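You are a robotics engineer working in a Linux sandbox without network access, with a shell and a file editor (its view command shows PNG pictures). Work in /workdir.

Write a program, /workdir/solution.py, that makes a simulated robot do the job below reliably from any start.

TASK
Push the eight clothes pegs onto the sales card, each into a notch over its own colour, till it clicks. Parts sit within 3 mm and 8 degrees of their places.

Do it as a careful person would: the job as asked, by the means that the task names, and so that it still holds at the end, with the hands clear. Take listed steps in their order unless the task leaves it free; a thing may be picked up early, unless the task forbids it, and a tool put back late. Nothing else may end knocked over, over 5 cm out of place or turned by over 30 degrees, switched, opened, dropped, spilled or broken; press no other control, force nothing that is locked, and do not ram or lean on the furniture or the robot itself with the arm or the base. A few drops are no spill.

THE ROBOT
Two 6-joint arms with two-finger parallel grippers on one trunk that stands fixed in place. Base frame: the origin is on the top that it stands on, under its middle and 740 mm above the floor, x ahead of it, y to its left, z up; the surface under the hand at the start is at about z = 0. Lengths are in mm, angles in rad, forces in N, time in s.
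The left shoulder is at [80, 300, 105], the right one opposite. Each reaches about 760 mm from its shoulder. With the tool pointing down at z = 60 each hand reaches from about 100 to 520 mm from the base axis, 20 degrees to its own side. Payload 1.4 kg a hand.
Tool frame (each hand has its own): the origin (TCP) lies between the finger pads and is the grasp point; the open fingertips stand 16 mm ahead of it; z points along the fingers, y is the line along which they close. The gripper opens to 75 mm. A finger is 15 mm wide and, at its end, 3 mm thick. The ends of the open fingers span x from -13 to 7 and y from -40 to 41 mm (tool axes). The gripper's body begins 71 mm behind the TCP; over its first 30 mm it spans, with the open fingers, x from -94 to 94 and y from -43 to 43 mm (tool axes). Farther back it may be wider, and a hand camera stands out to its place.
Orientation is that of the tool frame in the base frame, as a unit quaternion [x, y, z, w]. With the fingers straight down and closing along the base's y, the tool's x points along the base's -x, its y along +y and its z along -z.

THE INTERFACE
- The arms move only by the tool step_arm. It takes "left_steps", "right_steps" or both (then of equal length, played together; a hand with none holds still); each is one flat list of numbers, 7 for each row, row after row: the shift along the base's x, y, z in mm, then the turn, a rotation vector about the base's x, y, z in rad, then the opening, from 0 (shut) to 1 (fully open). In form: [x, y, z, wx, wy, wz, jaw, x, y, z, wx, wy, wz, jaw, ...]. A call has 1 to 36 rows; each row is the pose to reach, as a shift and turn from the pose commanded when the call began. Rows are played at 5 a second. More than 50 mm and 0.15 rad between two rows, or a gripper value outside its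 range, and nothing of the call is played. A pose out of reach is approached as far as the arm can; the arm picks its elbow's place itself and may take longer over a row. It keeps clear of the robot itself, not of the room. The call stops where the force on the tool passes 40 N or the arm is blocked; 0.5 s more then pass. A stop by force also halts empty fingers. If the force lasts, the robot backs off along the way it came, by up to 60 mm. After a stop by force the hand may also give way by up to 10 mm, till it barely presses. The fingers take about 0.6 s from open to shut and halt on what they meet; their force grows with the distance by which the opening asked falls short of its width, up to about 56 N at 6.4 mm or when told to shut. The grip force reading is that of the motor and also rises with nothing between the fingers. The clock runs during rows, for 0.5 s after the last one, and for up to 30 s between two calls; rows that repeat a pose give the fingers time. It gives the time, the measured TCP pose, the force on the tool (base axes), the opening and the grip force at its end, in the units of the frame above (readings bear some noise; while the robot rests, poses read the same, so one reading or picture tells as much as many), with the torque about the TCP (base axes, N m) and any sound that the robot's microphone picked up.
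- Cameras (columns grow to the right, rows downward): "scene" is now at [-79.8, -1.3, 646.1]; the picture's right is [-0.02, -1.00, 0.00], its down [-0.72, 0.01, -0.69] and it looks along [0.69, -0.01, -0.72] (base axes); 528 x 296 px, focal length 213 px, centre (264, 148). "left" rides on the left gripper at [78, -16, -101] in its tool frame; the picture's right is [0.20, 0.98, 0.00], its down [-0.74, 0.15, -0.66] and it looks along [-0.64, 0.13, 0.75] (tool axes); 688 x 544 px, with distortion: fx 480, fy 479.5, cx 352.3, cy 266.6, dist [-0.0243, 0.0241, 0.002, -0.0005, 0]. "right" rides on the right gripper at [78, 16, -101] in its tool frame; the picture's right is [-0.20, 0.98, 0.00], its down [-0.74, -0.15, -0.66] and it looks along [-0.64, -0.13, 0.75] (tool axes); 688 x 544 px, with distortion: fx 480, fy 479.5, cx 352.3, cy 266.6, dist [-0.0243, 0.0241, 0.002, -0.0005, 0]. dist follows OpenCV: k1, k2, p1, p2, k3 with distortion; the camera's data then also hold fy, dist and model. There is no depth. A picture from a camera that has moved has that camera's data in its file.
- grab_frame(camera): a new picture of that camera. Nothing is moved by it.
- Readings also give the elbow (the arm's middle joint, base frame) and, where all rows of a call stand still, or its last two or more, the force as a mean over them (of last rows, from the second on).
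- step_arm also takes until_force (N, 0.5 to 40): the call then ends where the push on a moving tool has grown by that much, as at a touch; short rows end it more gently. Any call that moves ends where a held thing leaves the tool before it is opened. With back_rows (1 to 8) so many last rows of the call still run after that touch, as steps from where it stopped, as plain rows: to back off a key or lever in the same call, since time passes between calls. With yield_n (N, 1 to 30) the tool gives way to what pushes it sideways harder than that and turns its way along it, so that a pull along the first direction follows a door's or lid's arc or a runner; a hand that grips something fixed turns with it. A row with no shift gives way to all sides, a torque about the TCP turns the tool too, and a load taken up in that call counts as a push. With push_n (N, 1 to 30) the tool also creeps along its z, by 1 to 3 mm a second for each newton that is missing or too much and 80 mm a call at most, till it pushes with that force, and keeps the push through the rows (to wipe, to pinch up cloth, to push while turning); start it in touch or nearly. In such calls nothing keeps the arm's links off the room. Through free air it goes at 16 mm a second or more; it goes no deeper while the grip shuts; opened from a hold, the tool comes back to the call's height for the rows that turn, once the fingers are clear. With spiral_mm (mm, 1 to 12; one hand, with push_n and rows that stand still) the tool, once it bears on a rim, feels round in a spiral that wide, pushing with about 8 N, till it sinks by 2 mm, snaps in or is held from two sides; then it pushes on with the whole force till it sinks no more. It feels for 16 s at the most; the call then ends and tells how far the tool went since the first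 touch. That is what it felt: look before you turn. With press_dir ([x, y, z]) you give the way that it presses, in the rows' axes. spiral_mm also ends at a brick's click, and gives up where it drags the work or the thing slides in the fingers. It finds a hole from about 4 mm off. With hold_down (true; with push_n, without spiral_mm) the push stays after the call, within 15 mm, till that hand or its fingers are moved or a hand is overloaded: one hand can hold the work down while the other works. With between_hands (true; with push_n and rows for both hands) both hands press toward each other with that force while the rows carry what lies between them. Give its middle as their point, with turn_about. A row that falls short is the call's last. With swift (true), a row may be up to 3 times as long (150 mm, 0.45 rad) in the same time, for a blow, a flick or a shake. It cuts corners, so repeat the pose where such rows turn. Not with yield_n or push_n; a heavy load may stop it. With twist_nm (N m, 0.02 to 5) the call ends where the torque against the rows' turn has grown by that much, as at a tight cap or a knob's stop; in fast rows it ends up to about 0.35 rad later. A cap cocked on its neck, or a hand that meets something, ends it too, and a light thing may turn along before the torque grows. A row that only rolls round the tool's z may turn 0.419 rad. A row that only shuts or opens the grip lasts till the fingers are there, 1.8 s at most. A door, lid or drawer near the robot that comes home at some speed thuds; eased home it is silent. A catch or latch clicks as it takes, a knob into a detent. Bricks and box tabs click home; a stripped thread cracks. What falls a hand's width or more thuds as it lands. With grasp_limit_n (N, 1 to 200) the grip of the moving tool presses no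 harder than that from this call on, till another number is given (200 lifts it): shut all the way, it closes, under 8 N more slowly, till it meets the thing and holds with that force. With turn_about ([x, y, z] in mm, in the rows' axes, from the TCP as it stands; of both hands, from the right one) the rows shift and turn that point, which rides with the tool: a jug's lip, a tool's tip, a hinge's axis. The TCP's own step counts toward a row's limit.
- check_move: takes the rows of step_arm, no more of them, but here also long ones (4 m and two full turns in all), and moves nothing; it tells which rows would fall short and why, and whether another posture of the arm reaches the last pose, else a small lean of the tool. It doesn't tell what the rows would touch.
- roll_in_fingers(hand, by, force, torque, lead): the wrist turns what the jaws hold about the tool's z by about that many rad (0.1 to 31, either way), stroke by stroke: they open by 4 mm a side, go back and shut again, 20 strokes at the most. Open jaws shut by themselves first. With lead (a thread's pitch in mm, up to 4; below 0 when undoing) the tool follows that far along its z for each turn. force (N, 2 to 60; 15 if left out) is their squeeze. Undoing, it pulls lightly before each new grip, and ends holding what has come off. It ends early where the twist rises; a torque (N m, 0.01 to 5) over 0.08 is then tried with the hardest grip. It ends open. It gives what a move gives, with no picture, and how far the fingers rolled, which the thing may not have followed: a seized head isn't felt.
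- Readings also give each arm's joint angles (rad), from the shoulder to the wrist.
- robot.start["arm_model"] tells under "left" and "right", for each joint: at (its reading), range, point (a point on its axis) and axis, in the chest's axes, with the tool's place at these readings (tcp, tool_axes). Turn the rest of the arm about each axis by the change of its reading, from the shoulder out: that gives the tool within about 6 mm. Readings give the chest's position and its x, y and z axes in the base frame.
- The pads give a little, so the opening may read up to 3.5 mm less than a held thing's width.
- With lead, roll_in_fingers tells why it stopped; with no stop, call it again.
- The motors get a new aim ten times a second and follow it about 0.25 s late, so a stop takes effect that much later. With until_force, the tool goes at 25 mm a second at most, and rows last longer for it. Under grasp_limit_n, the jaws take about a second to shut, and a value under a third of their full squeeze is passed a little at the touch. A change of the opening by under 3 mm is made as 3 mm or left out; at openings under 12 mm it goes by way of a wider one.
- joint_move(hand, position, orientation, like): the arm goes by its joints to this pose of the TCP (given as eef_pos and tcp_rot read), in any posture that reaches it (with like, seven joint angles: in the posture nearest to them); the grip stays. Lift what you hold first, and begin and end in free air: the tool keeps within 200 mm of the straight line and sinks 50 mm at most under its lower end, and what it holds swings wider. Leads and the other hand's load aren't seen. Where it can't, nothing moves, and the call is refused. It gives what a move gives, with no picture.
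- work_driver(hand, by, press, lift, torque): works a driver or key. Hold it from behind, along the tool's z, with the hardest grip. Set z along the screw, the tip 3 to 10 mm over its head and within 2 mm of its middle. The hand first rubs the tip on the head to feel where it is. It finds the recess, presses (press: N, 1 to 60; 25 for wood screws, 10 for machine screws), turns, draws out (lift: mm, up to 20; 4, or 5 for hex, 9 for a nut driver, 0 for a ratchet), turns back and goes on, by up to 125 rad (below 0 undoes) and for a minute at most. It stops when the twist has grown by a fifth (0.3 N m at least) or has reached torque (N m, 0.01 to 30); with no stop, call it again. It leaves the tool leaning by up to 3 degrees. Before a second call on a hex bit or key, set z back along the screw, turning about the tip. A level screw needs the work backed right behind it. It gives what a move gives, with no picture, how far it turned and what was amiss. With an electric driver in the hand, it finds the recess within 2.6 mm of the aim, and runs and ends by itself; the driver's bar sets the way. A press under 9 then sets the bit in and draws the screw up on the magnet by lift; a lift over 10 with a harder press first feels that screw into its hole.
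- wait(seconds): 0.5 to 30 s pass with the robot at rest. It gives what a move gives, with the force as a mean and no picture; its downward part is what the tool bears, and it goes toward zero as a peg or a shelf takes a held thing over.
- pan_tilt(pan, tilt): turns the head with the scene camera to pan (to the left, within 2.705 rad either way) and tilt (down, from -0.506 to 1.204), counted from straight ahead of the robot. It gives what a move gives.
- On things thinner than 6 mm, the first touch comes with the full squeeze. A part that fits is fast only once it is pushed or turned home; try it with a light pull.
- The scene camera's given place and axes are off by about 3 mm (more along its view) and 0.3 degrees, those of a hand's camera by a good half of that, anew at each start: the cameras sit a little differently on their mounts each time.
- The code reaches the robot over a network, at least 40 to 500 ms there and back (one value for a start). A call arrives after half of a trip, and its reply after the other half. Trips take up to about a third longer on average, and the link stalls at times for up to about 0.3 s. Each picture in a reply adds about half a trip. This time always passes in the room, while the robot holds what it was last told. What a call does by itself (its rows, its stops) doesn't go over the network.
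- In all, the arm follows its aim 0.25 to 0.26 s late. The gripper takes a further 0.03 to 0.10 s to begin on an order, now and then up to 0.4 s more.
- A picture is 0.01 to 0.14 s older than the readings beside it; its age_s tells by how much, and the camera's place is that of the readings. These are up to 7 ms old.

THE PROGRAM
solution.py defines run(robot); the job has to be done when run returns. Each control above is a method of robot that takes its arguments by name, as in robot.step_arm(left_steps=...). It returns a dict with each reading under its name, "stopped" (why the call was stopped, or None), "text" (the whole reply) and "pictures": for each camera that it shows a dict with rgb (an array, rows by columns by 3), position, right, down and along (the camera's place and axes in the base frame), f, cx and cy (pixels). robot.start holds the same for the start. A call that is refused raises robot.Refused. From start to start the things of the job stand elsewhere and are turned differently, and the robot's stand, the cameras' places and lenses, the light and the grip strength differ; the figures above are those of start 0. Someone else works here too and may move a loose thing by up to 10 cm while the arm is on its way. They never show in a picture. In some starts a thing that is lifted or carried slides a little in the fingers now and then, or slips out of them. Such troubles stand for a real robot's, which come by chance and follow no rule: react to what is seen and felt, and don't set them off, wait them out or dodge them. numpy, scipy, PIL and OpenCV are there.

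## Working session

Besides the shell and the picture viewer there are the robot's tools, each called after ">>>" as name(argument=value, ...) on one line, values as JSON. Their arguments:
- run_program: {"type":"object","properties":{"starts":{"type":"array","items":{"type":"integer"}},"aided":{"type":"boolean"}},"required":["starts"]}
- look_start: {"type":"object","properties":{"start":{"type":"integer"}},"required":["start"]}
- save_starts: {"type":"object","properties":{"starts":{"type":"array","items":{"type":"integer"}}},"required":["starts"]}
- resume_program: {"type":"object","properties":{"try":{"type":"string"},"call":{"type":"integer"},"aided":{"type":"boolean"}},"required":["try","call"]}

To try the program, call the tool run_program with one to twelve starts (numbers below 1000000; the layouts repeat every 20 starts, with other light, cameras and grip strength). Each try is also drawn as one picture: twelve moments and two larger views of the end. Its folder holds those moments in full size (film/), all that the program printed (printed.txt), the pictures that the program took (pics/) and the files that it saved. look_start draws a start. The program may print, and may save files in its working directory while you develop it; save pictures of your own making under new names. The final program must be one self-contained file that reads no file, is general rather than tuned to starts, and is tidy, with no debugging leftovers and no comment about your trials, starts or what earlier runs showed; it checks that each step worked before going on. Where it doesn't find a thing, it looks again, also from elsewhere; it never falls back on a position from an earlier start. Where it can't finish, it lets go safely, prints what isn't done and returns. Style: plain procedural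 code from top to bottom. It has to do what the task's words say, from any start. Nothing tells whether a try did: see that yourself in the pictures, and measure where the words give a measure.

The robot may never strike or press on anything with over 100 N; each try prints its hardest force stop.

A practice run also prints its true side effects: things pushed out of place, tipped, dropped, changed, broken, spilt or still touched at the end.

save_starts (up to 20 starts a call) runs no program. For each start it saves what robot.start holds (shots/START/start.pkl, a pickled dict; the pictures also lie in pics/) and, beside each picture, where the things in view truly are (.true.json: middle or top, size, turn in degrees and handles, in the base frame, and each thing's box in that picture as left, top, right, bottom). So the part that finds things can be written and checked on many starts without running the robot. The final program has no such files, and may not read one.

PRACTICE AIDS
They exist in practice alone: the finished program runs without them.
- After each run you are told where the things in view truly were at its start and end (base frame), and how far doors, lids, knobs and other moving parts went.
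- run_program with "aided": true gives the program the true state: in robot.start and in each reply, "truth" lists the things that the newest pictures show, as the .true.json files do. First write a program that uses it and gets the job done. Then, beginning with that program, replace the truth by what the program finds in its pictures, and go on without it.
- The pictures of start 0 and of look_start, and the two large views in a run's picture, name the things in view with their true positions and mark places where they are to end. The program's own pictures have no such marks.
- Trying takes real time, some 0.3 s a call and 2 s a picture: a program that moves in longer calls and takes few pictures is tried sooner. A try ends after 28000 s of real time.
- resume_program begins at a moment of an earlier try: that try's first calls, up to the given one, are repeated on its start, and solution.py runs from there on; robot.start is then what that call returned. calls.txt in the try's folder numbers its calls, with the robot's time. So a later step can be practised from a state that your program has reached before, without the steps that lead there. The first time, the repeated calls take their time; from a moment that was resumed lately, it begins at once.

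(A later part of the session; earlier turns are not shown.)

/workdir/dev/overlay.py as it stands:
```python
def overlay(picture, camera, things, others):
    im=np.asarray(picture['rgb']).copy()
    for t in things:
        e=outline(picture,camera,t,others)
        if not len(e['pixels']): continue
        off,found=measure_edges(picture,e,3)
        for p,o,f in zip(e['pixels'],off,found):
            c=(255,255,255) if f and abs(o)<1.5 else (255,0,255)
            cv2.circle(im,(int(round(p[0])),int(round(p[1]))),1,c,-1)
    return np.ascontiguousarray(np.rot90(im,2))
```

```bash
cd /workdir; ls; ls dev runs; cat dev/build.sh; cat dev/p1_base.py
```

```text
dev
pics
runs
shots
solution.py
start0
dev:
build.sh
cal.pkl
cam.py
explore_head.py
grid.py
kin.py
m1.py
m2.py
m3.py
m4.py
m5.py
m6.py
m7.py
m8.py
m9.py
overlay.py
p1_base.py
p2_vision.py
p3_look.py
p4_job.py
t_b.py
t_body.py
t_finger.py
t_look.py
t_plan.py
t_reach.py
t_scene.py
t_stiff.py
vis.py
wrap.py

runs:
002_start1
003_start0
004_start0
005_start0
006_start0
006_start3
006_start6
008_start0
009_start0
010_start0
011_start0
012_start0
013_start0
014_start0
015_start0
015_start10
015_start16
015_start2
#!/bin/bash
cd /workdir/dev
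if [ "$1" = final ]; then cat p1_base.py p2_vision.py p3_look.py p4_job.py | grep -v '^ *note(' > ../solution.py
else cat p1_base.py p2_vision.py p3_look.py p4_job.py overlay.py wrap.py > ../solution.py; fi
python3 -m py_compile ../solution.py && rm -rf ../__pycache__
"""Push eight clothes pegs onto the sales card, each into a notch over its own colour.

The head camera finds the card and the pegs. The arms' readings are some millimetres and degrees
off, so each hand camera fits the outlines of the card's patches and of the pegs; these fits teach
a small error model of the arm, and all poses in this file are true poses in the base frame.
"""
import itertools

import cv2
import numpy as np
from scipy.linalg import block_diag
from scipy.spatial import ConvexHull
from scipy.spatial.transform import Rotation

COLOURS = ("red", "yellow", "green", "blue")
WHITE, OTHER, OUTSIDE = 4, -1, -2           # pixel labels beside the four colours
UP = np.array([0.0, 0.0, 1.0])

# The card: its origin is on the table under its middle, x through it away from the robot, y along it.
NOTCH_Y = (3.5 - np.arange(8)) * 27.0
PATCH_WIDTH, PATCH_LOW = 22.0, 54.4
NOTCH_Z, TEETH_Z, HOLDER_Z = 97.0, 104.0, 26.0
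CARD_HALF_LENGTH = 112.0

# A peg: its origin is in the middle of its foot, z towards its head, y along its slot.
PEG_PROFILE = np.array([(5.3, 0), (7.0, 8), (7.6, 32), (6.6, 44), (8, 52), (8, 68.5), (5, 72)])
PEG_HALF_THICKNESS, PEG_LENGTH, SLOT_DEPTH = 6.0, 72.0, 36.0
POCKET_Z, RACK_Z = 6.0, 21.0
SEAT_Z = NOTCH_Z - SLOT_DEPTH               # height of the foot of a peg that is home

GRIP_POINT = np.array([0.0, 0.0, 64.0])     # where the TCP holds a peg, in the peg's frame
LANE_X = -45.0                              # pegs are carried along this line in front of the card
HOVER_Z = TEETH_Z + 6                       # height of a peg's foot before it is let down
JAW_RANGE = 75.0
FINGER_TIP = 18.0                           # ahead of the TCP
SHOULDER_RADIUS = 77.0                      # the hand's camera has to stay this far from the shoulder
JOINTS = [0, 1, 3, 4, 5, 6]                 # the joints of the arm model that move
STIFFNESS = np.array([80, 80, 80, 10, 10, 10]) * 1000.0     # of these joints, N mm a rad


# ---------------------------------------------------------------- poses

def turn(vector):
    return Rotation.from_rotvec(vector).as_matrix()


def turn_vector(matrix):
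    return Rotation.from_matrix(matrix).as_rotvec()


def pose(position, axes=None):
    matrix = np.eye(4)
    matrix[:3, 3] = position
    if axes is not None:
        matrix[:3, :3] = axes
    return matrix


def apply(frame, points):
    return points @ frame[:3, :3].T + frame[:3, 3]


def shifted(frame, shift):
    return pose(shift) @ frame


def nudged(frame, change):
    """The frame turned about its origin by change[:3] and shifted by change[3:]."""
    return pose(frame[:3, 3] + change[3:], turn(change[:3]) @ frame[:3, :3])


def difference(goal, frame):
    """The change that nudges frame into goal."""
    return np.r_[turn_vector(goal[:3, :3] @ frame[:3, :3].T), goal[:3, 3] - frame[:3, 3]]


def spread(degrees, millimetres):
    """Covariance of a pose, from its standard deviations in turn and shift."""
    return np.diag(np.r_[np.radians(np.ones(3) * degrees), np.ones(3) * millimetres] ** 2)


def tool_axes(lean, heading):
    """Fingers down, then leaning their tips by lean degrees towards heading (degrees from x)."""
    return turn(np.radians([0, 0, heading])) @ turn(np.radians([0, 180 - lean, 0]))


# ---------------------------------------------------------------- the arms

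def new_arm(start, name):
    error_size = np.r_[np.radians([0.5, 1, 1, 1.5, 1.5, 1.5, 1.5, 1.5, 1.5]), 4, 4, 4, np.radians([0.7] * 3), 5, 5]
    arm = {"name": name, "side": 1 if name == "left" else -1, "model": start["arm_model"][name],
           "chest": pose(start["chest position"], np.array(start["chest axes"]).T),
           "reading": start, "jaw": JAW_RANGE, "parked": False, "held": None,
           "error": np.zeros(len(error_size)), "error_cov": np.diag(error_size ** 2)}
    arm["camera"] = apply(np.linalg.inv(read_pose(arm)), np.array(start["pictures"][name]["position"]))
    return arm


def kinematics(arm, angles):
    """The tool's pose at these joint angles, its Jacobian, and the levers that make the arm sag."""
    model, frame, axes, points = arm["model"], arm["chest"], [], []
    for joint, angle in zip(JOINTS, angles):
        axis, point = np.array(model["axis"][joint]), np.array(model["point"][joint])
        axes.append(frame[:3, :3] @ axis)
        points.append(apply(frame, point))
        rotation = turn(axis * (angle - model["at"][joint]))
        frame = frame @ pose(point - rotation @ point, rotation)
    tool = frame @ pose(model["tcp"], np.array(model["tool_axes"]).T)
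    axes, points = np.array(axes), np.array(points)
    jacobian = np.hstack([axes, np.cross(axes, tool[:3, 3] - points)]).T
    levers = (np.cross(UP, points[5] - points[1:3]) * axes[1:3]).sum(1) / 300
    return tool, jacobian, levers


def joint_angles(arm):
    return np.array(arm["reading"][arm["name"] + "_joint angles"])[JOINTS]


def solve_joints(arm, goal):
    """Joint angles for a pose, and how far (rad) they stay inside their ranges; negative if out of reach."""
    angles, weight = np.array(arm["model"]["at"])[JOINTS], np.r_[200, 200, 200, 1, 1, 1]
    for _ in range(40):
        tool, jacobian, _ = kinematics(arm, angles)
        miss, jacobian = difference(goal, tool) * weight, jacobian * weight[:, None]
        if np.linalg.norm(miss) < 0.5:
            low, high = np.array(arm["model"]["range"])[JOINTS].T
            return angles, min((angles - low).min(), (high - angles).min())
        step = np.linalg.solve(jacobian.T @ jacobian + 50 * np.eye(6), jacobian.T @ miss)
        angles = angles + step * min(1, 0.4 / np.abs(step).max())
    return angles, -1.0


def room_at(arm, goal):
    """How freely the arm takes a pose: by its joints' ranges, and by the gap from its camera to its shoulder."""
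    shoulder = apply(arm["chest"], np.array(arm["model"]["point"][1]))
    gap = np.linalg.norm(apply(goal, arm["camera"]) - shoulder) - SHOULDER_RADIUS
    return min(solve_joints(arm, goal)[1], gap / 100)


def error_basis(arm, angles):
    """How offsets of the joints and the tool, sag, and a misjudged card each move the tool from its reading."""
    tool, jacobian, levers = kinematics(arm, angles)
    return np.c_[jacobian, block_diag(tool[:3, :3], tool[:3, :3]), jacobian[:, 1:3] * levers,
                 np.r_[UP, np.cross(UP, tool[:3, 3])], np.eye(6)[:, 3:5]]


def read_pose(arm):
    reading, name = arm["reading"], arm["name"]
    return pose(reading[name + "_eef_pos"], Rotation.from_quat(reading[name + "_tcp_rot"]).as_matrix())


def true_pose(arm):
    return nudged(read_pose(arm), error_basis(arm, joint_angles(arm)) @ arm["error"])


def as_read(arm, goal):
    """What the readings say when the tool truly is at goal."""
    read = goal
    for _ in range(2):
        read = nudged(goal, -error_basis(arm, solve_joints(arm, read)[0]) @ arm["error"])
    return read


def play(robot, arm, changes, **options):
    """One call of step_arm; each change is a turn and shift from the pose now commanded."""
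    rows = [float(v) for change in changes for v in (*change[3:], *change[:3], arm["jaw"] / JAW_RANGE)]
    arm["reading"] = robot.step_arm(**{arm["name"] + "_steps": rows}, **options)
    return arm["reading"]


def follow(robot, arm, path, **options):
    """Play a path of poses, as they are read. Tells whether nothing stopped the arm."""
    path = [read_pose(arm)] + path + path[-1:]
    for first in range(0, len(path) - 1, 36):
        changes = [difference(row, path[first]) for row in path[first + 1:first + 37]]
        if play(robot, arm, changes, **options)["stopped"]:
            return False
    return True


def move(robot, arm, goals, step=25.0, **options):
    """Go through the poses in straight lines, step mm a row."""
    path = [read_pose(arm)]
    for goal in goals:
        begin = path[-1]
        change = difference(as_read(arm, goal), begin)
        count = int(max(np.linalg.norm(change[3:]) / step, np.linalg.norm(change[:3]) / 0.1)) + 1
        path += [nudged(begin, change * (i + 1) / count) for i in range(count)]
    return follow(robot, arm, path[1:], **options)


def swing(robot, arm, goal):
    """Go to a far pose by turning the joints evenly, which keeps the whole way within reach."""
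    begin, end = joint_angles(arm), solve_joints(arm, as_read(arm, goal))[0]
    count = int(np.abs(end - begin).max() / 0.12) + 2
    while True:
        path = [kinematics(arm, angles)[0] for angles in np.linspace(begin, end, count)]
        rows = np.array([difference(b, a) for a, b in zip(path, path[1:])])
        if np.linalg.norm(rows[:, 3:], axis=1).max() < 35 and np.linalg.norm(rows[:, :3], axis=1).max() < 0.1:
            return follow(robot, arm, path[1:])
        count += 1


def settle(robot, arm, goal, within=(0.7, 0.7, 2.0)):
    """Take out what the joints' friction leaves of a move. Tells whether the tool is about there."""
    target = as_read(arm, goal)
    miss = difference(target, read_pose(arm))
    for _ in range(4):
        if (np.abs(miss[3:]) < within).all() and np.linalg.norm(miss[:3]) < 0.02:
            break
        if np.linalg.norm(miss[3:]) > 8 or np.linalg.norm(miss[:3]) > 0.08:
            move(robot, arm, [goal], step=10)
        else:
            play(robot, arm, [0.8 * miss] * 2)
        miss = difference(target, read_pose(arm))
    return np.linalg.norm(miss[3:]) < 4 and np.linalg.norm(miss[:3]) < 0.06


def set_jaw(robot, arm, opening):
    """Open or shut the fingers to so many mm; gives the width that they come to."""
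    arm["jaw"] = opening
    return play(robot, arm, [np.zeros(6)] * 4)[arm["name"] + "_grip_width"]
```

```bash
cd /workdir; cat dev/p2_vision.py
```

```text
# ---------------------------------------------------------------- pictures

def take_picture(robot, camera):
    picture = dict(robot.grab_frame(camera=camera)["pictures"][camera])
    axes = np.array([picture["right"], picture["down"], picture["along"]]).T
    picture["pose"] = pose(picture["position"], Rotation.from_matrix(axes).as_matrix())
    picture["image"] = np.asarray(picture["rgb"], np.float32)
    picture["labels"] = colour_labels(cv2.GaussianBlur(picture["image"], (0, 0), 0.7))
    return picture


def colour_labels(image):
    hue, saturation, value = cv2.split(cv2.cvtColor(image / 255, cv2.COLOR_RGB2HSV))
    labels = np.full(hue.shape, OTHER, np.int8)
    labels[(saturation < 0.35) & (value > 0.45)] = WHITE
    labels[((hue < 20) | (hue > 335)) & (saturation > 0.45) & (value > 0.16)] = 0
    labels[(hue > 40) & (hue < 66) & (saturation > 0.7) & (value > 0.25)] = 1
    labels[(hue > 85) & (hue < 170) & (saturation > 0.4) & (value > 0.15)] = 2
    labels[(hue > 190) & (hue < 240) & (saturation > 0.45) & (value > 0.2)] = 3
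    return labels


def project(picture, camera, points):
    local = (points - camera[:3, 3]) @ camera[:3, :3]
    depth = np.maximum(local[..., 2], 1.0)
    x, y = local[..., 0] / depth, local[..., 1] / depth
    k1, k2, p1, p2, k3 = picture.get("dist", np.zeros(5))
    r2 = np.minimum(x * x + y * y, 2.0)
    gain = 1 + r2 * (k1 + r2 * (k2 + r2 * k3))
    u = x * gain + 2 * p1 * x * y + p2 * (r2 + 2 * x * x)
    v = y * gain + 2 * p2 * x * y + p1 * (r2 + 2 * y * y)
    return np.stack([picture["f"] * u + picture["cx"], picture.get("fy", picture["f"]) * v + picture["cy"]], -1)


def lookup(table, pixels):
    u, v = np.rint(pixels[..., 0]).astype(int), np.rint(pixels[..., 1]).astype(int)
    height, width = table.shape
    inside = (u >= 0) & (v >= 0) & (u < width) & (v < height)
    return np.where(inside, table[v.clip(0, height - 1), u.clip(0, width - 1)], OUTSIDE)


def sample(picture, pixels):
    pixels = pixels.astype(np.float32)
    return cv2.remap(picture["image"], pixels[..., 0], pixels[..., 1], cv2.INTER_LINEAR,
                     borderMode=cv2.BORDER_REPLICATE)


# ---------------------------------------------------------------- the view from the head

def colour_spots(picture, height):
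    """The coloured spots of the head's picture, drawn onto the level plane at this height (2 mm a cell)."""
    x, y = np.meshgrid(np.arange(20.0, 560, 2), np.arange(-620.0, 620, 2), indexing="ij")
    points = np.stack([x, y, np.full(x.shape, height)], -1)
    pixels = project(picture, picture["pose"], points)
    labels = colour_labels(sample(picture, pixels))
    labels[lookup(picture["labels"], pixels) == OUTSIDE] = OUTSIDE
    spots = []
    for colour in range(4):
        mask = cv2.morphologyEx(np.uint8(labels == colour), cv2.MORPH_OPEN, np.ones((3, 3), np.uint8))
        count, parts = cv2.connectedComponents(mask)
        for index in range(1, count):
            part = parts == index
            rim = cv2.dilate(np.uint8(part), np.ones((13, 13), np.uint8)).astype(bool) & ~part
            spots.append({"colour": colour, "middle": points[part].mean(0), "area": 4.0 * part.sum(),
                          "points": points[part], "on_paper": (labels[rim] == WHITE).mean()})
    return spots


def find_card(picture):
    """The card is a row of eight colour patches at the notches' spacing."""
    spots = [s for s in colour_spots(picture, (PATCH_LOW + NOTCH_Z) / 2) if s["area"] > 100]
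    best, card = 4.0, None
    for first, last in itertools.permutations(spots, 2):
        line = first["middle"] - last["middle"]
        if line[1] < 0 or abs(np.linalg.norm(line) - 2 * NOTCH_Y[0]) > 10:
            continue
        line /= np.linalg.norm(line)
        places = (first["middle"] + last["middle"]) / 2 + NOTCH_Y[:, None] * line
        row = [min(spots, key=lambda s: np.linalg.norm(s["middle"] - place)) for place in places]
        middles = np.array([s["middle"] for s in row])
        miss = np.linalg.norm(middles - places, axis=1).mean()
        if miss < best and np.mean([s["on_paper"] for s in row]) > 0.1:
            line = NOTCH_Y @ middles
            axes = turn(UP * np.arctan2(-line[0], line[1]))
            best = miss
            card = {"pose": pose(middles.mean(0) * [1, 1, 0] + axes[:, 0], axes),
                    "colours": [s["colour"] for s in row], "cov": None}
    return card


def find_pegs(picture, card):
    """Pegs that stand in the racks: coloured spots beside the card that aren't printed on paper."""
    pegs = []
    for spot in colour_spots(picture, (RACK_Z + POCKET_Z + PEG_LENGTH) / 2 + 4):
        behind, along, _ = apply(np.linalg.inv(card["pose"]), spot["middle"])
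        if spot["area"] > 250 and spot["on_paper"] < 0.12 and abs(along) > CARD_HALF_LENGTH + 20 and behind < 100:
            foot = np.r_[spot["middle"][:2], POCKET_Z]
            pegs.append({"colour": spot["colour"], "pose": pose(foot, card["pose"][:3, :3]),
                         "cov": spread((0.7, 0.7, 2), (4, 3, 0.3)), "floor": RACK_Z})
    return pegs


# ---------------------------------------------------------------- the view from a hand

def patch_edges(card):
    """Points on the borders of the patches: place, direction along, direction outward, colour."""
    rows = []
    for y, colour in zip(NOTCH_Y, card["colours"]):
        for sign, z in ((-1, PATCH_LOW), (1, NOTCH_Z)):
            for height in np.linspace(PATCH_LOW + 2, NOTCH_Z - 2, 12):
                rows.append((-1, y + sign * PATCH_WIDTH / 2, height, 0, 0, 1, 0, sign, 0, colour))
            for offset in np.linspace(-9, 9, 8):
                rows.append((-1, y + offset, z, 0, 1, 0, 0, 0, sign, colour))
    return np.array(rows)


def peg_ring():
    """The corners of a peg's profile, in order round it."""
    x, z = np.r_[PEG_PROFILE, PEG_PROFILE[::-1] * [-1, 1]].T
    return np.c_[x, np.zeros(len(x)), z]


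def peg_edges(peg, eye):
    """Points on a peg's outline as seen from eye (in its own frame), in the form of patch_edges."""
    corners, across = peg_ring(), np.array([0.0, 1, 0])
    sides = np.roll(corners, -1, 0) - corners
    lengths = np.linalg.norm(sides, axis=1)
    sides = sides / lengths[:, None]
    normals = np.cross(across, sides)
    faces_eye = ((eye - corners) * normals).sum(1) > 0
    rows = []
    for i, corner in enumerate(corners):
        for sign in (-1, 1):
            if faces_eye[i] != (sign * eye[1] > PEG_HALF_THICKNESS) and i < len(corners) - 1:
                count = max(2, int(lengths[i] / 2))
                for share in (np.arange(count) + 0.5) / count:
                    place = corner + sides[i] * lengths[i] * share + sign * PEG_HALF_THICKNESS * across
                    rows.append((*place, *sides[i], *(normals[i] + sign * across), peg["colour"]))
        if faces_eye[i] != faces_eye[i - 1]:
            for y in np.linspace(-4.5, 4.5, 8):
                rows.append((*(corner + y * across), *across, *(normals[i] + normals[i - 1]), peg["colour"]))
    return np.array(rows)


def body_corners(thing):
    if "corners" in thing:
        return thing["corners"]
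    if "colours" in thing:
        return np.array(list(itertools.product((-1, 1), (-CARD_HALF_LENGTH, CARD_HALF_LENGTH), (HOLDER_Z, TEETH_Z))))
    return np.r_[peg_ring() + [0, PEG_HALF_THICKNESS, 0], peg_ring() - [0, PEG_HALF_THICKNESS, 0]]


def fingers(arm, tool):
    """The two fingers as wedges, for what they hide."""
    inner = arm["reading"][arm["name"] + "_grip_width"] / 2
    sections = ((FINGER_TIP, (-5, 5), 4), (-60, (-28, 22), 26))
    return [{"pose": tool, "corners": np.array([(x, side * (inner + y), z) for z, xs, thickness in sections
                                                for x in xs for y in (0.7, thickness)])} for side in (-1, 1)]


def hidden_by(thing, eye, points):
    """Which points lie behind the hull of this thing, seen from eye."""
    planes = ConvexHull(apply(thing["pose"], body_corners(thing))).equations
    outside = planes[:, :3] @ eye + planes[:, 3] - 0.7
    closing = (points - eye) @ planes[:, :3].T + 1e-9
    crossing = -outside / closing
    enter = np.where(closing < 0, crossing, 0).max(1)
    leave = np.where(closing > 0, crossing, 1).min(1)
    return enter < np.minimum(leave, 1)


def outline(picture, camera, thing, others):
    """The edge points of a thing that this picture can show, with their pixels and outward normals."""
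    eye, frame = camera[:3, 3], thing["pose"]
    is_card = "colours" in thing
    rows = patch_edges(thing) if is_card else peg_edges(thing, apply(np.linalg.inv(frame), eye))
    points = apply(frame, rows[:, :3])
    pixels = project(picture, camera, points)
    along = project(picture, camera, apply(frame, rows[:, :3] + 0.1 * rows[:, 3:6])) - pixels
    outward = project(picture, camera, apply(frame, rows[:, :3] + 0.1 * rows[:, 6:9])) - pixels
    normals = along[:, ::-1] * [1, -1] / (np.linalg.norm(along, axis=1)[:, None] + 1e-9)
    normals *= np.sign((normals * outward).sum(1))[:, None]
    shown = ((points - eye) @ camera[:3, 2] > 30) & (points[:, 2] > thing.get("floor", -np.inf) + 2)
    for other in others:
        if other is not thing:
            shown &= ~hidden_by(other, eye, points)
    return {"points": points[shown], "pixels": pixels[shown], "normals": normals[shown],
            "colours": rows[shown, 9].astype(int), "on_white": is_card}


def measure_edges(picture, edges, reach):
    """How far along its normal each edge point's colour really ends (pixels), and where that was found."""
    pixels, normals = edges["pixels"][:, None], edges["normals"][:, None]
    steps = np.arange(-reach - 3, reach + 4.0)
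    labels = lookup(picture["labels"], pixels + steps[:, None] * normals)
    inside = labels == edges["colours"][:, None]
    beyond = labels == WHITE if edges["on_white"] else ~inside
    ends = (inside[:, :-5] & inside[:, 1:-4] & inside[:, 2:-3] & ~inside[:, 3:-2]
            & (beyond[:, 4:-1] | beyond[:, 5:]) & (labels[:, 5:] != OUTSIDE))
    places = steps[2:-3] + 0.5
    offsets = places[np.where(ends, np.abs(places), np.inf).argmin(1)]
    for _ in range(2):
        strip = sample(picture, pixels + (offsets[:, None] + np.arange(-3.5, 4, 0.5))[..., None] * normals)
        inner, outer = strip[:, :3].mean(1), strip[:, -3:].mean(1)
        contrast = ((inner - outer) ** 2).sum(1) + 1e-6
        share = ((strip[:, 2:-2] - outer[:, None]) * (inner - outer)[:, None]).sum(2) / contrast[:, None]
        offsets = offsets + (share.clip(-0.1, 1.1).sum(1) - 5.5) * 0.5
    return offsets, ends.any(1) & (contrast > 25 ** 2)


def agreement(picture, camera, edges, points):
    """For each candidate set of edge points, how many have their colour inside and not outside."""
    pixels = project(picture, camera, points)
    inner = lookup(picture["labels"], pixels - 5 * edges["normals"])
    outer = lookup(picture["labels"], pixels + 5 * edges["normals"])
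    beyond = outer == WHITE if edges["on_white"] else (outer != edges["colours"]) & (outer != OUTSIDE)
    return ((inner == edges["colours"]) & beyond).sum(-1)


def best_shift(picture, camera, things, others, reach):
    """The shift of these things, up to reach mm, with which they cover their colours best."""
    across = np.arange(-reach, reach + 0.1, 2.0)
    grid = np.array(np.meshgrid(across, across, np.linspace(-reach, reach, 5) * 0.7)).reshape(3, -1).T
    shifts, score = grid @ camera[:3, :3].T, -3.0 * (grid ** 2).sum(1) / reach ** 2
    for thing in things:
        edges = outline(picture, camera, thing, others)
        edges = {key: value if key == "on_white" else value[::2] for key, value in edges.items()}
        score = score + agreement(picture, camera, edges, edges["points"] + shifts[:, None])
    return shifts[score.argmax()]


def fit(picture, tool, tool_cov, mount, things, others):
    """Fit the tool's pose and those of the things (where they have a covariance) to the picture.

    The things' poses are changed in place, and each gets "seen": how many of its edge points fit,
    and how many were in view. Gives the change of the tool's pose and its covariance.
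    """
    loose = [thing for thing in things if thing["cov"] is not None]
    column = {id(thing): 6 + 6 * i for i, thing in enumerate(loose)}
    before = [thing.get("expected", thing["pose"]) for thing in loose]
    prior = np.linalg.inv(block_diag(tool_cov, *[thing["cov"] for thing in loose]))
    state = np.concatenate([picture.pop("guess", np.zeros(6))]
                           + [difference(thing["pose"], old) for thing, old in zip(loose, before)])
    for reach in (14, 12, 9, 6, 4, 3, 3, 3):
        hand = nudged(tool, state[:6])
        camera = hand @ mount
        normal_matrix, gradient = prior.copy(), -prior @ state
        for thing in things:
            edges = outline(picture, camera, thing, others)
            in_view = int((lookup(picture["labels"], edges["pixels"]) != OUTSIDE).sum())
            thing["seen"] = (0, in_view)
            if not in_view:
                continue
            offsets, found = measure_edges(picture, edges, reach)
            thing["seen"] = (int((found & (np.abs(offsets) < 1.5)).sum()), in_view)
            moved = project(picture, camera, edges["points"][:, None] + 0.1 * np.eye(3)) - edges["pixels"][:, None]
            slope = (moved * edges["normals"][:, None]).sum(2) / 0.1
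            rows = np.zeros((len(slope), len(state)))
            rows[:, :6] = -np.c_[np.cross(edges["points"] - hand[:3, 3], slope), slope]
            if id(thing) in column:
                first = column[id(thing)]
                rows[:, first:first + 6] = np.c_[np.cross(edges["points"] - thing["pose"][:3, 3], slope), slope]
            noise = 0.6 if edges["on_white"] else 1.5
            weights = found / (1 + (offsets / (reach / 4)) ** 2) / noise ** 2
            normal_matrix += rows.T @ (rows * weights[:, None])
            gradient += rows.T @ (offsets * weights)
        state = state + np.linalg.solve(normal_matrix, gradient)
        for thing, old in zip(loose, before):
            thing["pose"] = nudged(old, state[column[id(thing)]:column[id(thing)] + 6])
    return state[:6], np.linalg.inv(normal_matrix)[:6, :6]
```

```bash
cd /workdir; cat dev/p3_look.py; cat dev/p4_job.py
```

```text
def fits_well(thing):
    fitting, in_view = thing["seen"]
    return fitting >= 20 and fitting >= 0.45 * in_view


def look(picture, arm, things, scene, reach):
    """Fit these things in a picture from the hand; where they fit, learn from it where the hand truly is."""
    tool, basis = true_pose(arm), error_basis(arm, joint_angles(arm))
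    mount = np.linalg.inv(read_pose(arm)) @ picture["pose"]
    arm["error_cov"][6:12, 6:12] += spread(0.25, 0.7)
    cov = basis @ arm["error_cov"] @ basis.T
    picture["guess"] = np.r_[0, 0, 0, -best_shift(picture, tool @ mount, things, scene, reach)]
    hand = nudged(tool, picture["guess"])
    in_hand = fingers(arm, hand) + ([dict(arm["held"], pose=hand @ arm["held"]["pose"])] if arm["held"] else [])
    before = [thing["pose"] for thing in things]
    change, cov_after = fit(picture, tool, cov, mount, things, scene + in_hand)
    if not any(fits_well(thing) for thing in things):
        for thing, old in zip(things, before):
            thing["pose"] = old
        return False
    gain = arm["error_cov"] @ basis.T @ np.linalg.inv(cov)
    arm["error"] = arm["error"] + gain @ change
    arm["error_cov"] += gain @ (cov_after - cov) @ gain.T
    return True


def check_held(picture, arm):
    """Fit the held peg anew, since it may slide or turn between the pads. Tells whether it was seen."""
    held, hand = arm["held"], np.eye(4)
    mount = np.linalg.inv(read_pose(arm)) @ picture["pose"]
    grip = held["expected"]
    turning = np.r_[0, 1, 0, np.cross([0, 1, 0], grip[:3, 3])] * np.radians(1)
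    sliding = np.r_[0, 0, 0, grip[:3, 2]]
    peg = dict(held, cov=spread((1, 0.1, 1), (1, 1.5, 1)) + 3 ** 2 * np.outer(turning, turning)
               + 2 ** 2 * np.outer(sliding, sliding))
    fit(picture, hand, spread(1e-3, 1e-3), mount, [peg], fingers(arm, hand))
    held["seen"] = peg["seen"]
    if fits_well(peg):
        held["pose"] = peg["pose"]
    return fits_well(peg)


# ---------------------------------------------------------------- planning

def on_card(card, x, y, z):
    """The pose of an upright peg with its foot at this point of the card's frame."""
    return card["pose"] @ pose([x, y, z])


def closes_across(grip):
    """Whether the fingers close on the peg's flat sides; else they close on its front and back."""
    return abs(grip[1, 1]) > 0.7


def clearance(grip):
    """How far the hand has to rise from this grip for its fingertips to be clear of the pegs' heads."""
    return PEG_LENGTH + 14 + FINGER_TIP - grip[2, 3]


def carry_path(card, peg, notch, grip):
    """The peg's way: out of its pocket, along behind the other pegs, and round the card's end to face its notch."""
    x, y, _ = apply(np.linalg.inv(card["pose"]), peg["pose"][:3, 3])
    z, end = POCKET_Z + clearance(grip), np.sign(y) * CARD_HALF_LENGTH
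    corners = [(x + 26, y, z), (x + 26, 1.4 * end, z), (LANE_X, 1.1 * end, z + 15), (LANE_X, NOTCH_Y[notch], HOVER_Z)]
    return [shifted(peg["pose"], clearance(grip) * UP)] + [on_card(card, *corner) for corner in corners]


def best_grip(arm, card, peg, notch):
    """The grip that takes this peg to this notch most freely: (score, the tool's pose in the peg's frame).

    Each kind of grip has a cost, a lean and a heading. The hand is turned to close on
    the peg's front and back only on its own side of the card, where its camera then stays off the card.
    """
    own_side = arm["side"] * (peg["pose"][1, 3] - card["pose"][1, 3]) > 0
    headings = {0: 0, -90 * arm["side"]: 0.03} if own_side else {0: 0.04}
    kinds = [(cost + 0.001 * abs(lean - 18), lean, heading)
             for heading, cost in headings.items() for lean in range(6, 35, 4)]
    best = (-1.0, None)
    for cost, lean, heading in sorted(kinds):
        grip = pose(GRIP_POINT, tool_axes(lean, heading))
        way = [on_card(card, 0, NOTCH_Y[notch], z) for z in (HOVER_Z, SEAT_Z)]
        way += [peg["pose"], *carry_path(card, peg, notch, grip)]
        room = 0.18
        for place in way:
            if room > 0.03 and room - cost > best[0]:
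                room = min(room, room_at(arm, place @ grip))
        if room > 0.03 and room - cost > best[0]:
            best = (room - cost, grip)
    return best


def choose(arms, card, pegs, notches):
    """Share the pegs of one colour out among its notches; gives peg, arm and grip for the first notch."""
    ways = {}
    for (i, peg), notch in itertools.product(enumerate(pegs), notches):
        ways[i, notch] = max(((*best_grip(arm, card, peg, notch), arm) for arm in arms), key=lambda way: way[0])
    orders = itertools.permutations(range(len(pegs)), min(len(pegs), len(notches)))
    order = max(orders, key=lambda order: sorted(ways[pair][0] for pair in zip(order, notches)), default=())
    if not order or ways[order[0], notches[0]][1] is None:
        return None
    _, grip, arm = ways[order[0], notches[0]]
    return pegs[order[0]], arm, grip


# ---------------------------------------------------------------- the steps of the job

def park(robot, arm):
    """Swing the arm out to its side, clear of the work, the other arm and the head's view."""
    if not arm["parked"]:
        arm["parked"] = swing(robot, arm, pose([190, 470 * arm["side"], 180], tool_axes(20, 55 * arm["side"])))


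def survey(robot):
    """Find the card and the pegs, turning the head elsewhere while something is missing."""
    card, pegs = None, []
    for pan, tilt in ((0, 1.0), (0, 0.8), (0.4, 1.1), (-0.4, 1.1), (0, 0.55)):
        robot.pan_tilt(pan=pan, tilt=tilt)
        picture = take_picture(robot, "scene")
        card = card or find_card(picture)
        if card:
            pegs += [peg for peg in find_pegs(picture, card)
                     if all(np.linalg.norm(peg["pose"][:3, 3] - known["pose"][:3, 3]) > 20 for known in pegs)]
            if len(pegs) >= len(NOTCH_Y):
                break
    return card, pegs


def pick(robot, arm, peg, grip, scene, racked):
    """Take a peg by its head, still in its pocket."""
    width = 2 * (PEG_HALF_THICKNESS if closes_across(grip) else PEG_PROFILE[:, 0].max())
    arm["jaw"] = width + 20
    swing(robot, arm, shifted(peg["pose"] @ grip, (clearance(grip) + 5) * UP))
    for height, reach in ((clearance(grip), 20), (0, 6)):
        goal = shifted(peg["pose"] @ grip, height * UP)
        move(robot, arm, [goal], step=12)
        if not settle(robot, arm, goal, within=(2, 2, 3)):
            return False
        near = [other for other in racked if np.linalg.norm(other["pose"][:3, 3] - peg["pose"][:3, 3]) < 140]
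        if not (look(take_picture(robot, arm["name"]), arm, near, scene, reach) and fits_well(peg)):
            return False
        for other in filter(fits_well, near):
            other["cov"] = spread((0.7, 0.7, 1.5), (1.5, 1.5, 0.3))
    if not settle(robot, arm, peg["pose"] @ grip):
        return False
    held = np.linalg.inv(true_pose(arm)) @ peg["pose"]
    gripped = set_jaw(robot, arm, 0)
    note("gripped", gripped, difference(np.linalg.inv(held), grip))
    arm["held"] = {"colour": peg["colour"], "pose": held, "expected": held}
    return width - 3.5 < gripped < width + 1.5


def carrying(arm, place):
    """The tool's pose that puts the held peg at this place."""
    return place @ np.linalg.inv(arm["held"]["pose"])


def foot_on_card(arm, card):
    """Where the held peg's foot is, in the card's frame."""
    return (np.linalg.inv(card["pose"]) @ true_pose(arm) @ arm["held"]["pose"])[:3, 3]


def look_at_card(picture, arm, card, scene, reach):
    seen = look(picture, arm, [card], scene, reach)
    if seen:
        card["cov"] = spread((0.01, 0.15, 0.01), 0.01)
    return seen


def line_up(robot, arm, card, scene, y, aside):
    """Bring the held peg over its notch, by what the hand's camera shows of both."""
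    move(robot, arm, [carrying(arm, on_card(card, aside, y, HOVER_Z))], step=10)
    for _ in range(4):
        settle(robot, arm, carrying(arm, on_card(card, aside, y, HOVER_Z)))
        picture = take_picture(robot, arm["name"])
        if not check_held(picture, arm):
            return False
        look_at_card(picture, arm, card, scene, 4)
        miss = foot_on_card(arm, card) - [aside, y, HOVER_Z]
        note("hover miss", miss)
        if np.abs(miss[:2]).max() < 1.0:
            break
    return True


def press_home(robot, arm, card):
    """Push straight down in steps till the peg clicks; then take the load off. Tells whether it did.

    The joints are springs, so each is told to go beyond its place by what its share of the load needs.
    """
    begin = command = read_pose(arm)

    def push(down, load, shares):
        nonlocal command
        angles = solve_joints(arm, shifted(begin, UP * (read_pose(arm)[2, 3] - begin[2, 3] - down)))[0]
        change = difference(kinematics(arm, angles - load * kinematics(arm, angles)[1][5] / STIFFNESS)[0], command)
        command = nudged(command, change)
        return play(robot, arm, [change * share for share in shares])

    load = 0.0
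    for _ in range(30):
        reading = push(5, load, (0.5, 1, 1, 1))
        load = max(0.0, reading.get(arm["name"] + "_mean force", reading[arm["name"] + "_force"])[2])
        clicked = "snap" in reading.get("heard", "") or "click" in reading.get("heard", "")
        note("push", foot_on_card(arm, card), np.degrees(difference(read_pose(arm), begin)[:3]), reading.get(arm["name"] + "_mean force"), reading[arm["name"] + "_moment"])
        if clicked or reading["stopped"] or load > 32 or foot_on_card(arm, card)[2] < SEAT_Z - 6 - load / 3:
            break
    if not reading["stopped"]:
        reading = push(-1 - load / 4, 0, (0.2, 0.4, 0.6, 0.8, 1, 1))
        note("unload", foot_on_card(arm, card), np.degrees(difference(read_pose(arm), begin)[:3]), reading[arm["name"] + "_force"], reading[arm["name"] + "_moment"])
    return clicked


def put_on_card(robot, arm, card, peg, notch, grip, scene):
    y = NOTCH_Y[notch]
    lifted, *rest = carry_path(card, peg, notch, grip)
    move(robot, arm, [carrying(arm, lifted)], step=8)
    check_held(take_picture(robot, arm["name"]), arm)
    move(robot, arm, [carrying(arm, place) for place in rest])
    card["cov"] = spread((0.01, 1, 0.01), 0.01)
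    look_at_card(take_picture(robot, arm["name"]), arm, card, scene, 16)
    for aside in (1, 4, -2, 1):
        if not line_up(robot, arm, card, scene, y, aside):
            return False
        move(robot, arm, [carrying(arm, on_card(card, aside, y, NOTCH_Z - 11))], step=4)
        note("entered", aside, foot_on_card(arm, card), arm["reading"][arm["name"] + "_force"])
        if foot_on_card(arm, card)[2] < NOTCH_Z - 5 and press_home(robot, arm, card):
            return True
        move(robot, arm, [shifted(true_pose(arm), UP * (HOVER_Z + 8 - foot_on_card(arm, card)[2]))], step=6)
    return False


def let_go(robot, arm, card):
    """Open just enough to pass between the neighbours, and draw the fingers up and back."""
    set_jaw(robot, arm, arm["reading"][arm["name"] + "_grip_width"] + 5.5)
    arm["held"] = None
    above = shifted(true_pose(arm), UP * (SEAT_Z + PEG_LENGTH + FINGER_TIP + 8 - true_pose(arm)[2, 3]))
    move(robot, arm, [above], step=6)
    arm["jaw"] = 60
    move(robot, arm, [shifted(above, card["pose"][:3, 0] * LANE_X)], step=15)


def sits_home(robot, arm, card, peg, notch, scene):
    """Look whether the peg stands in its place on the card."""
    picture = take_picture(robot, arm["name"])
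    card["cov"] = spread((0.01, 1, 0.01), 0.01)
    look_at_card(picture, arm, card, scene, 10)
    place = on_card(card, 0, NOTCH_Y[notch], SEAT_Z)
    peg.update(pose=place, cov=spread(1, (0.5, 1, 5)), floor=TEETH_Z)
    mount = np.linalg.inv(read_pose(arm)) @ picture["pose"]
    fit(picture, true_pose(arm), spread(1e-3, 1e-3), mount, [peg], scene + fingers(arm, true_pose(arm)))
    miss = difference(peg["pose"], place)
    note("seated", peg["seen"], np.degrees(miss[:3]), miss[3:])
    return fits_well(peg) and np.linalg.norm(miss[3:]) < 3


def run(robot):
    arms = [new_arm(robot.start, name) for name in ("left", "right")]
    for arm in arms:
        x, y, z = read_pose(arm)[:3, 3]
        move(robot, arm, [pose([x - 30, y, max(z, 165)], tool_axes(12, 0))])
        park(robot, arm)
    card, pegs = survey(robot)
    note(card["pose"][:3, 3], card["colours"], [(p["colour"], p["pose"][:2, 3]) for p in pegs])
    scene = [card] + pegs
    for colour in range(4):
        notches = [n for n in range(8) if card["colours"][n] == colour]
        while notches:
            peg, arm, grip = choose(arms, card, [p for p in pegs if p["colour"] == colour], notches)
            notch = notches.pop(0)
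            note("=====", notch, arm["name"], peg["pose"][:3, 3], "A" if closes_across(grip) else "B", np.degrees(np.arccos(-grip[2, 2])).round(), grip[2, 3].round())
            for other in arms:
                if other is not arm:
                    park(robot, other)
            arm["parked"] = False
            if not arm["error"].any():
                swing(robot, arm, on_card(card, LANE_X - 10, NOTCH_Y[notch], HOVER_Z) @ grip)
                look_at_card(take_picture(robot, arm["name"]), arm, card, scene, 24)
            if not pick(robot, arm, peg, grip, scene, pegs):
                print("pick failed", notch)
                return
            pegs = [p for p in pegs if p is not peg]
            scene = [thing for thing in scene if thing is not peg]
            if not put_on_card(robot, arm, card, peg, notch, grip, scene):
                print("put failed", notch)
                return
            let_go(robot, arm, card)
            peg["pose"] = on_card(card, 0, NOTCH_Y[notch], SEAT_Z)
            scene.append(peg)
            if not sits_home(robot, arm, card, peg, notch, scene):
                print("not home", notch)
    for arm in arms:
        park(robot, arm)
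```

```bash
cd /workdir; cat dev/overlay.py dev/wrap.py dev/grid.py dev/t_plan.py; ls runs/015_start0 runs/015_start0/pics | head -60
```

```text
def overlay(picture, camera, things, others):
    im=np.asarray(picture['rgb']).copy()
    for t in things:
        e=outline(picture,camera,t,others)
        if not len(e['pixels']): continue
        off,found=measure_edges(picture,e,3)
        for p,o,f in zip(e['pixels'],off,found):
            c=(255,255,255) if f and abs(o)<1.5 else (255,0,255)
            cv2.circle(im,(int(round(p[0])),int(round(p[1]))),1,c,-1)
    return np.ascontiguousarray(np.rot90(im,2))


# ================================================================ DEV ONLY
import pickle
np.set_printoptions(precision=1, suppress=True, linewidth=250)
DEV = {"n": 0, "log": [], "truth": None, "card": None, "out": open("notes.txt", "w")}
def note(*a):
    print(f"[{DEV['n']}]", *a, file=DEV["out"], flush=True)
class Logged:
    def __init__(self, robot):
        self.robot, self.start = robot, robot.start
    def __getattr__(self, name):
        f = getattr(self.robot, name)
        def call(**kw):
            r = f(**kw); DEV["n"] += 1
            if r.get("truth"): DEV["truth"] = r["truth"]
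            extra = [k for k in r["text"].split("\n") if k and not k.startswith(("left_", "right_", "left joints", "right joints", "time_s", "chest", "head pan", "taken"))]
            if r.get("stopped") or extra: note(name, "STOPPED:", r.get("stopped"), extra)
            return r
        return call
_run, _look, _check_held = run, look, check_held
def true_peg(near):
    T = DEV["truth"]
    if not T: return ""
    c = [t for t in T if t["name"] == "sales card"]
    if c: DEV["card"] = np.array(c[0]["centre"]) * [1, 1, 0]
    ps = [t for t in T if t["name"] == "clothes peg"]
    if not ps or DEV["card"] is None: return ""
    t = min(ps, key=lambda t: np.linalg.norm(np.array(t["centre"]) - DEV["card"] - near))
    return f"true {np.array(t['centre']) - DEV['card']} tilt {t['tilt']} yaw {t['yaw']}"
def look(picture, arm, things, scene, reach):
    before = true_pose(arm)
    ok = _look(picture, arm, things, scene, reach)
    tool = true_pose(arm); ch = difference(tool, before)
    DEV["cardpose"] = scene[0]["pose"]
    extra = ""
    held = [dict(arm["held"], pose=tool @ arm["held"]["pose"])] if arm["held"] else []
    if held:
        c = apply(np.linalg.inv(scene[0]["pose"]) @ held[0]["pose"], np.array([0, 0, 36.]))
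        extra = f"held centre {c} {true_peg(c)}"
    note("look", arm["name"], ok, [t["seen"] for t in things], np.degrees(ch[:3]), ch[3:], extra)
    cam = tool @ np.linalg.inv(read_pose(arm)) @ picture["pose"]
    im = overlay(picture, cam, things + held, scene + held + fingers(arm, tool))
    cv2.putText(im, str(DEV["n"]), (10, 30), 0, 1, (255, 255, 0), 2)
    cv2.imwrite(f"ov_{DEV['n']:03d}.jpg", im[..., ::-1])
    return ok
def check_held(picture, arm, *a, **k):
    before = arm["held"]["pose"]
    ok = _check_held(picture, arm, *a, **k)
    ch = difference(arm["held"]["pose"], before)
    note("held", ok, arm["held"].get("seen"), np.degrees(ch[:3]), ch[3:])
    return ok
def run(robot):
    if robot.start.get("truth"): DEV["truth"] = robot.start["truth"]; true_peg(np.zeros(3))
    _run(Logged(robot))
import sys,cv2,numpy as np,glob
d=sys.argv[1]; ids=sys.argv[2:]
fs=[f'{d}/ov_{int(i):03d}.jpg' for i in ids] if ids else sorted(glob.glob(d+'/ov_*.jpg'))
ims=[cv2.imread(f) for f in fs]
n=2 if len(ims)<=4 else 3 if len(ims)<=9 else 4
while len(ims)%n: ims.append(ims[0]*0)
g=np.vstack([np.hstack(ims[i:i+n]) for i in range(0,len(ims),n)])
if g.shape[1]>1500: g=cv2.resize(g,None,fx=1500/g.shape[1],fy=1500/g.shape[1],interpolation=cv2.INTER_AREA)
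cv2.imwrite('/tmp/g.png',g)
import pickle,json,time,sys
def note(*a):pass
exec(''.join(open(f'/workdir/dev/{n}.py').read() for n in ('p1_base','p2_vision','p3_look','p4_job')))
d=pickle.load(open(f'/workdir/shots/0/start.pkl','rb'))
arms=[new_arm(d,h) for h in ('left','right')]
P=dict(zip((318,276,234,192,-192,-234,-276,-318),(2,3,0,2,1,0,1,3)))
for cx,cy in ((210,-100),(260,50),(260,0),(260,-50),(260,-100),(310,0),(310,-50),(310,-100),(310,-150)):
    t0=time.time()
    card={'pose':pose([cx,cy,0]),'colours':[0,1,2,3,3,2,1,0]}
    pegs=[{'colour':k,'pose':pose([cx-20,cy+y,6]),'y':y} for y,k in P.items()]
    o=[]
    for colour in range(4):
        notches=[n for n in range(8) if card['colours'][n]==colour]
        while notches:
            c=choose(arms,card,[p for p in pegs if p['colour']==colour],notches); n=notches.pop(0)
            if not c: o.append(f'{n}:NONE');continue
            peg,arm,grip=c; pegs=[p for p in pegs if p is not peg]
            way=[on_card(card, 0, NOTCH_Y[n], z) for z in (HOVER_Z, SEAT_Z)]+[peg["pose"], *carry_path(card, peg, n, grip)]
            o.append(f"{n}:{arm['name'][0]}{peg['y']}{'A' if closes_across(grip) else 'B'}{np.degrees(np.arccos(-grip[2,2])):.0f}/{grip[2,3]:.0f}({min(room_at(arm,w@grip) for w in way):.2f})")
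    print(cx,cy,' '.join(o),round(time.time()-t0,1))
runs/015_start0:
calls.txt
film
film.png
notes.txt
ov_008.jpg
ov_011.jpg
ov_013.jpg
ov_020.jpg
ov_023.jpg
ov_026.jpg
ov_048.jpg
ov_051.jpg
ov_054.jpg
ov_056.jpg
ov_062.jpg
ov_066.jpg
ov_084.jpg
ov_087.jpg
ov_089.jpg
ov_095.jpg
ov_098.jpg
ov_122.jpg
ov_125.jpg
ov_127.jpg
ov_132.jpg
ov_135.jpg
ov_138.jpg
ov_154.jpg
ov_158.jpg
ov_160.jpg
ov_166.jpg
ov_169.jpg
ov_186.jpg
ov_189.jpg
ov_191.jpg
ov_197.jpg
ov_201.jpg
ov_226.jpg
ov_229.jpg
ov_231.jpg
ov_237.jpg
ov_240.jpg
ov_258.jpg
ov_262.jpg
ov_264.jpg
ov_270.jpg
pics
printed.txt
solution.py

runs/015_start0/pics:
000_left.json
000_left.png
000_right.json
000_right.png
000_scene.json
000_scene.png
007_scene.json
007_scene.png
```

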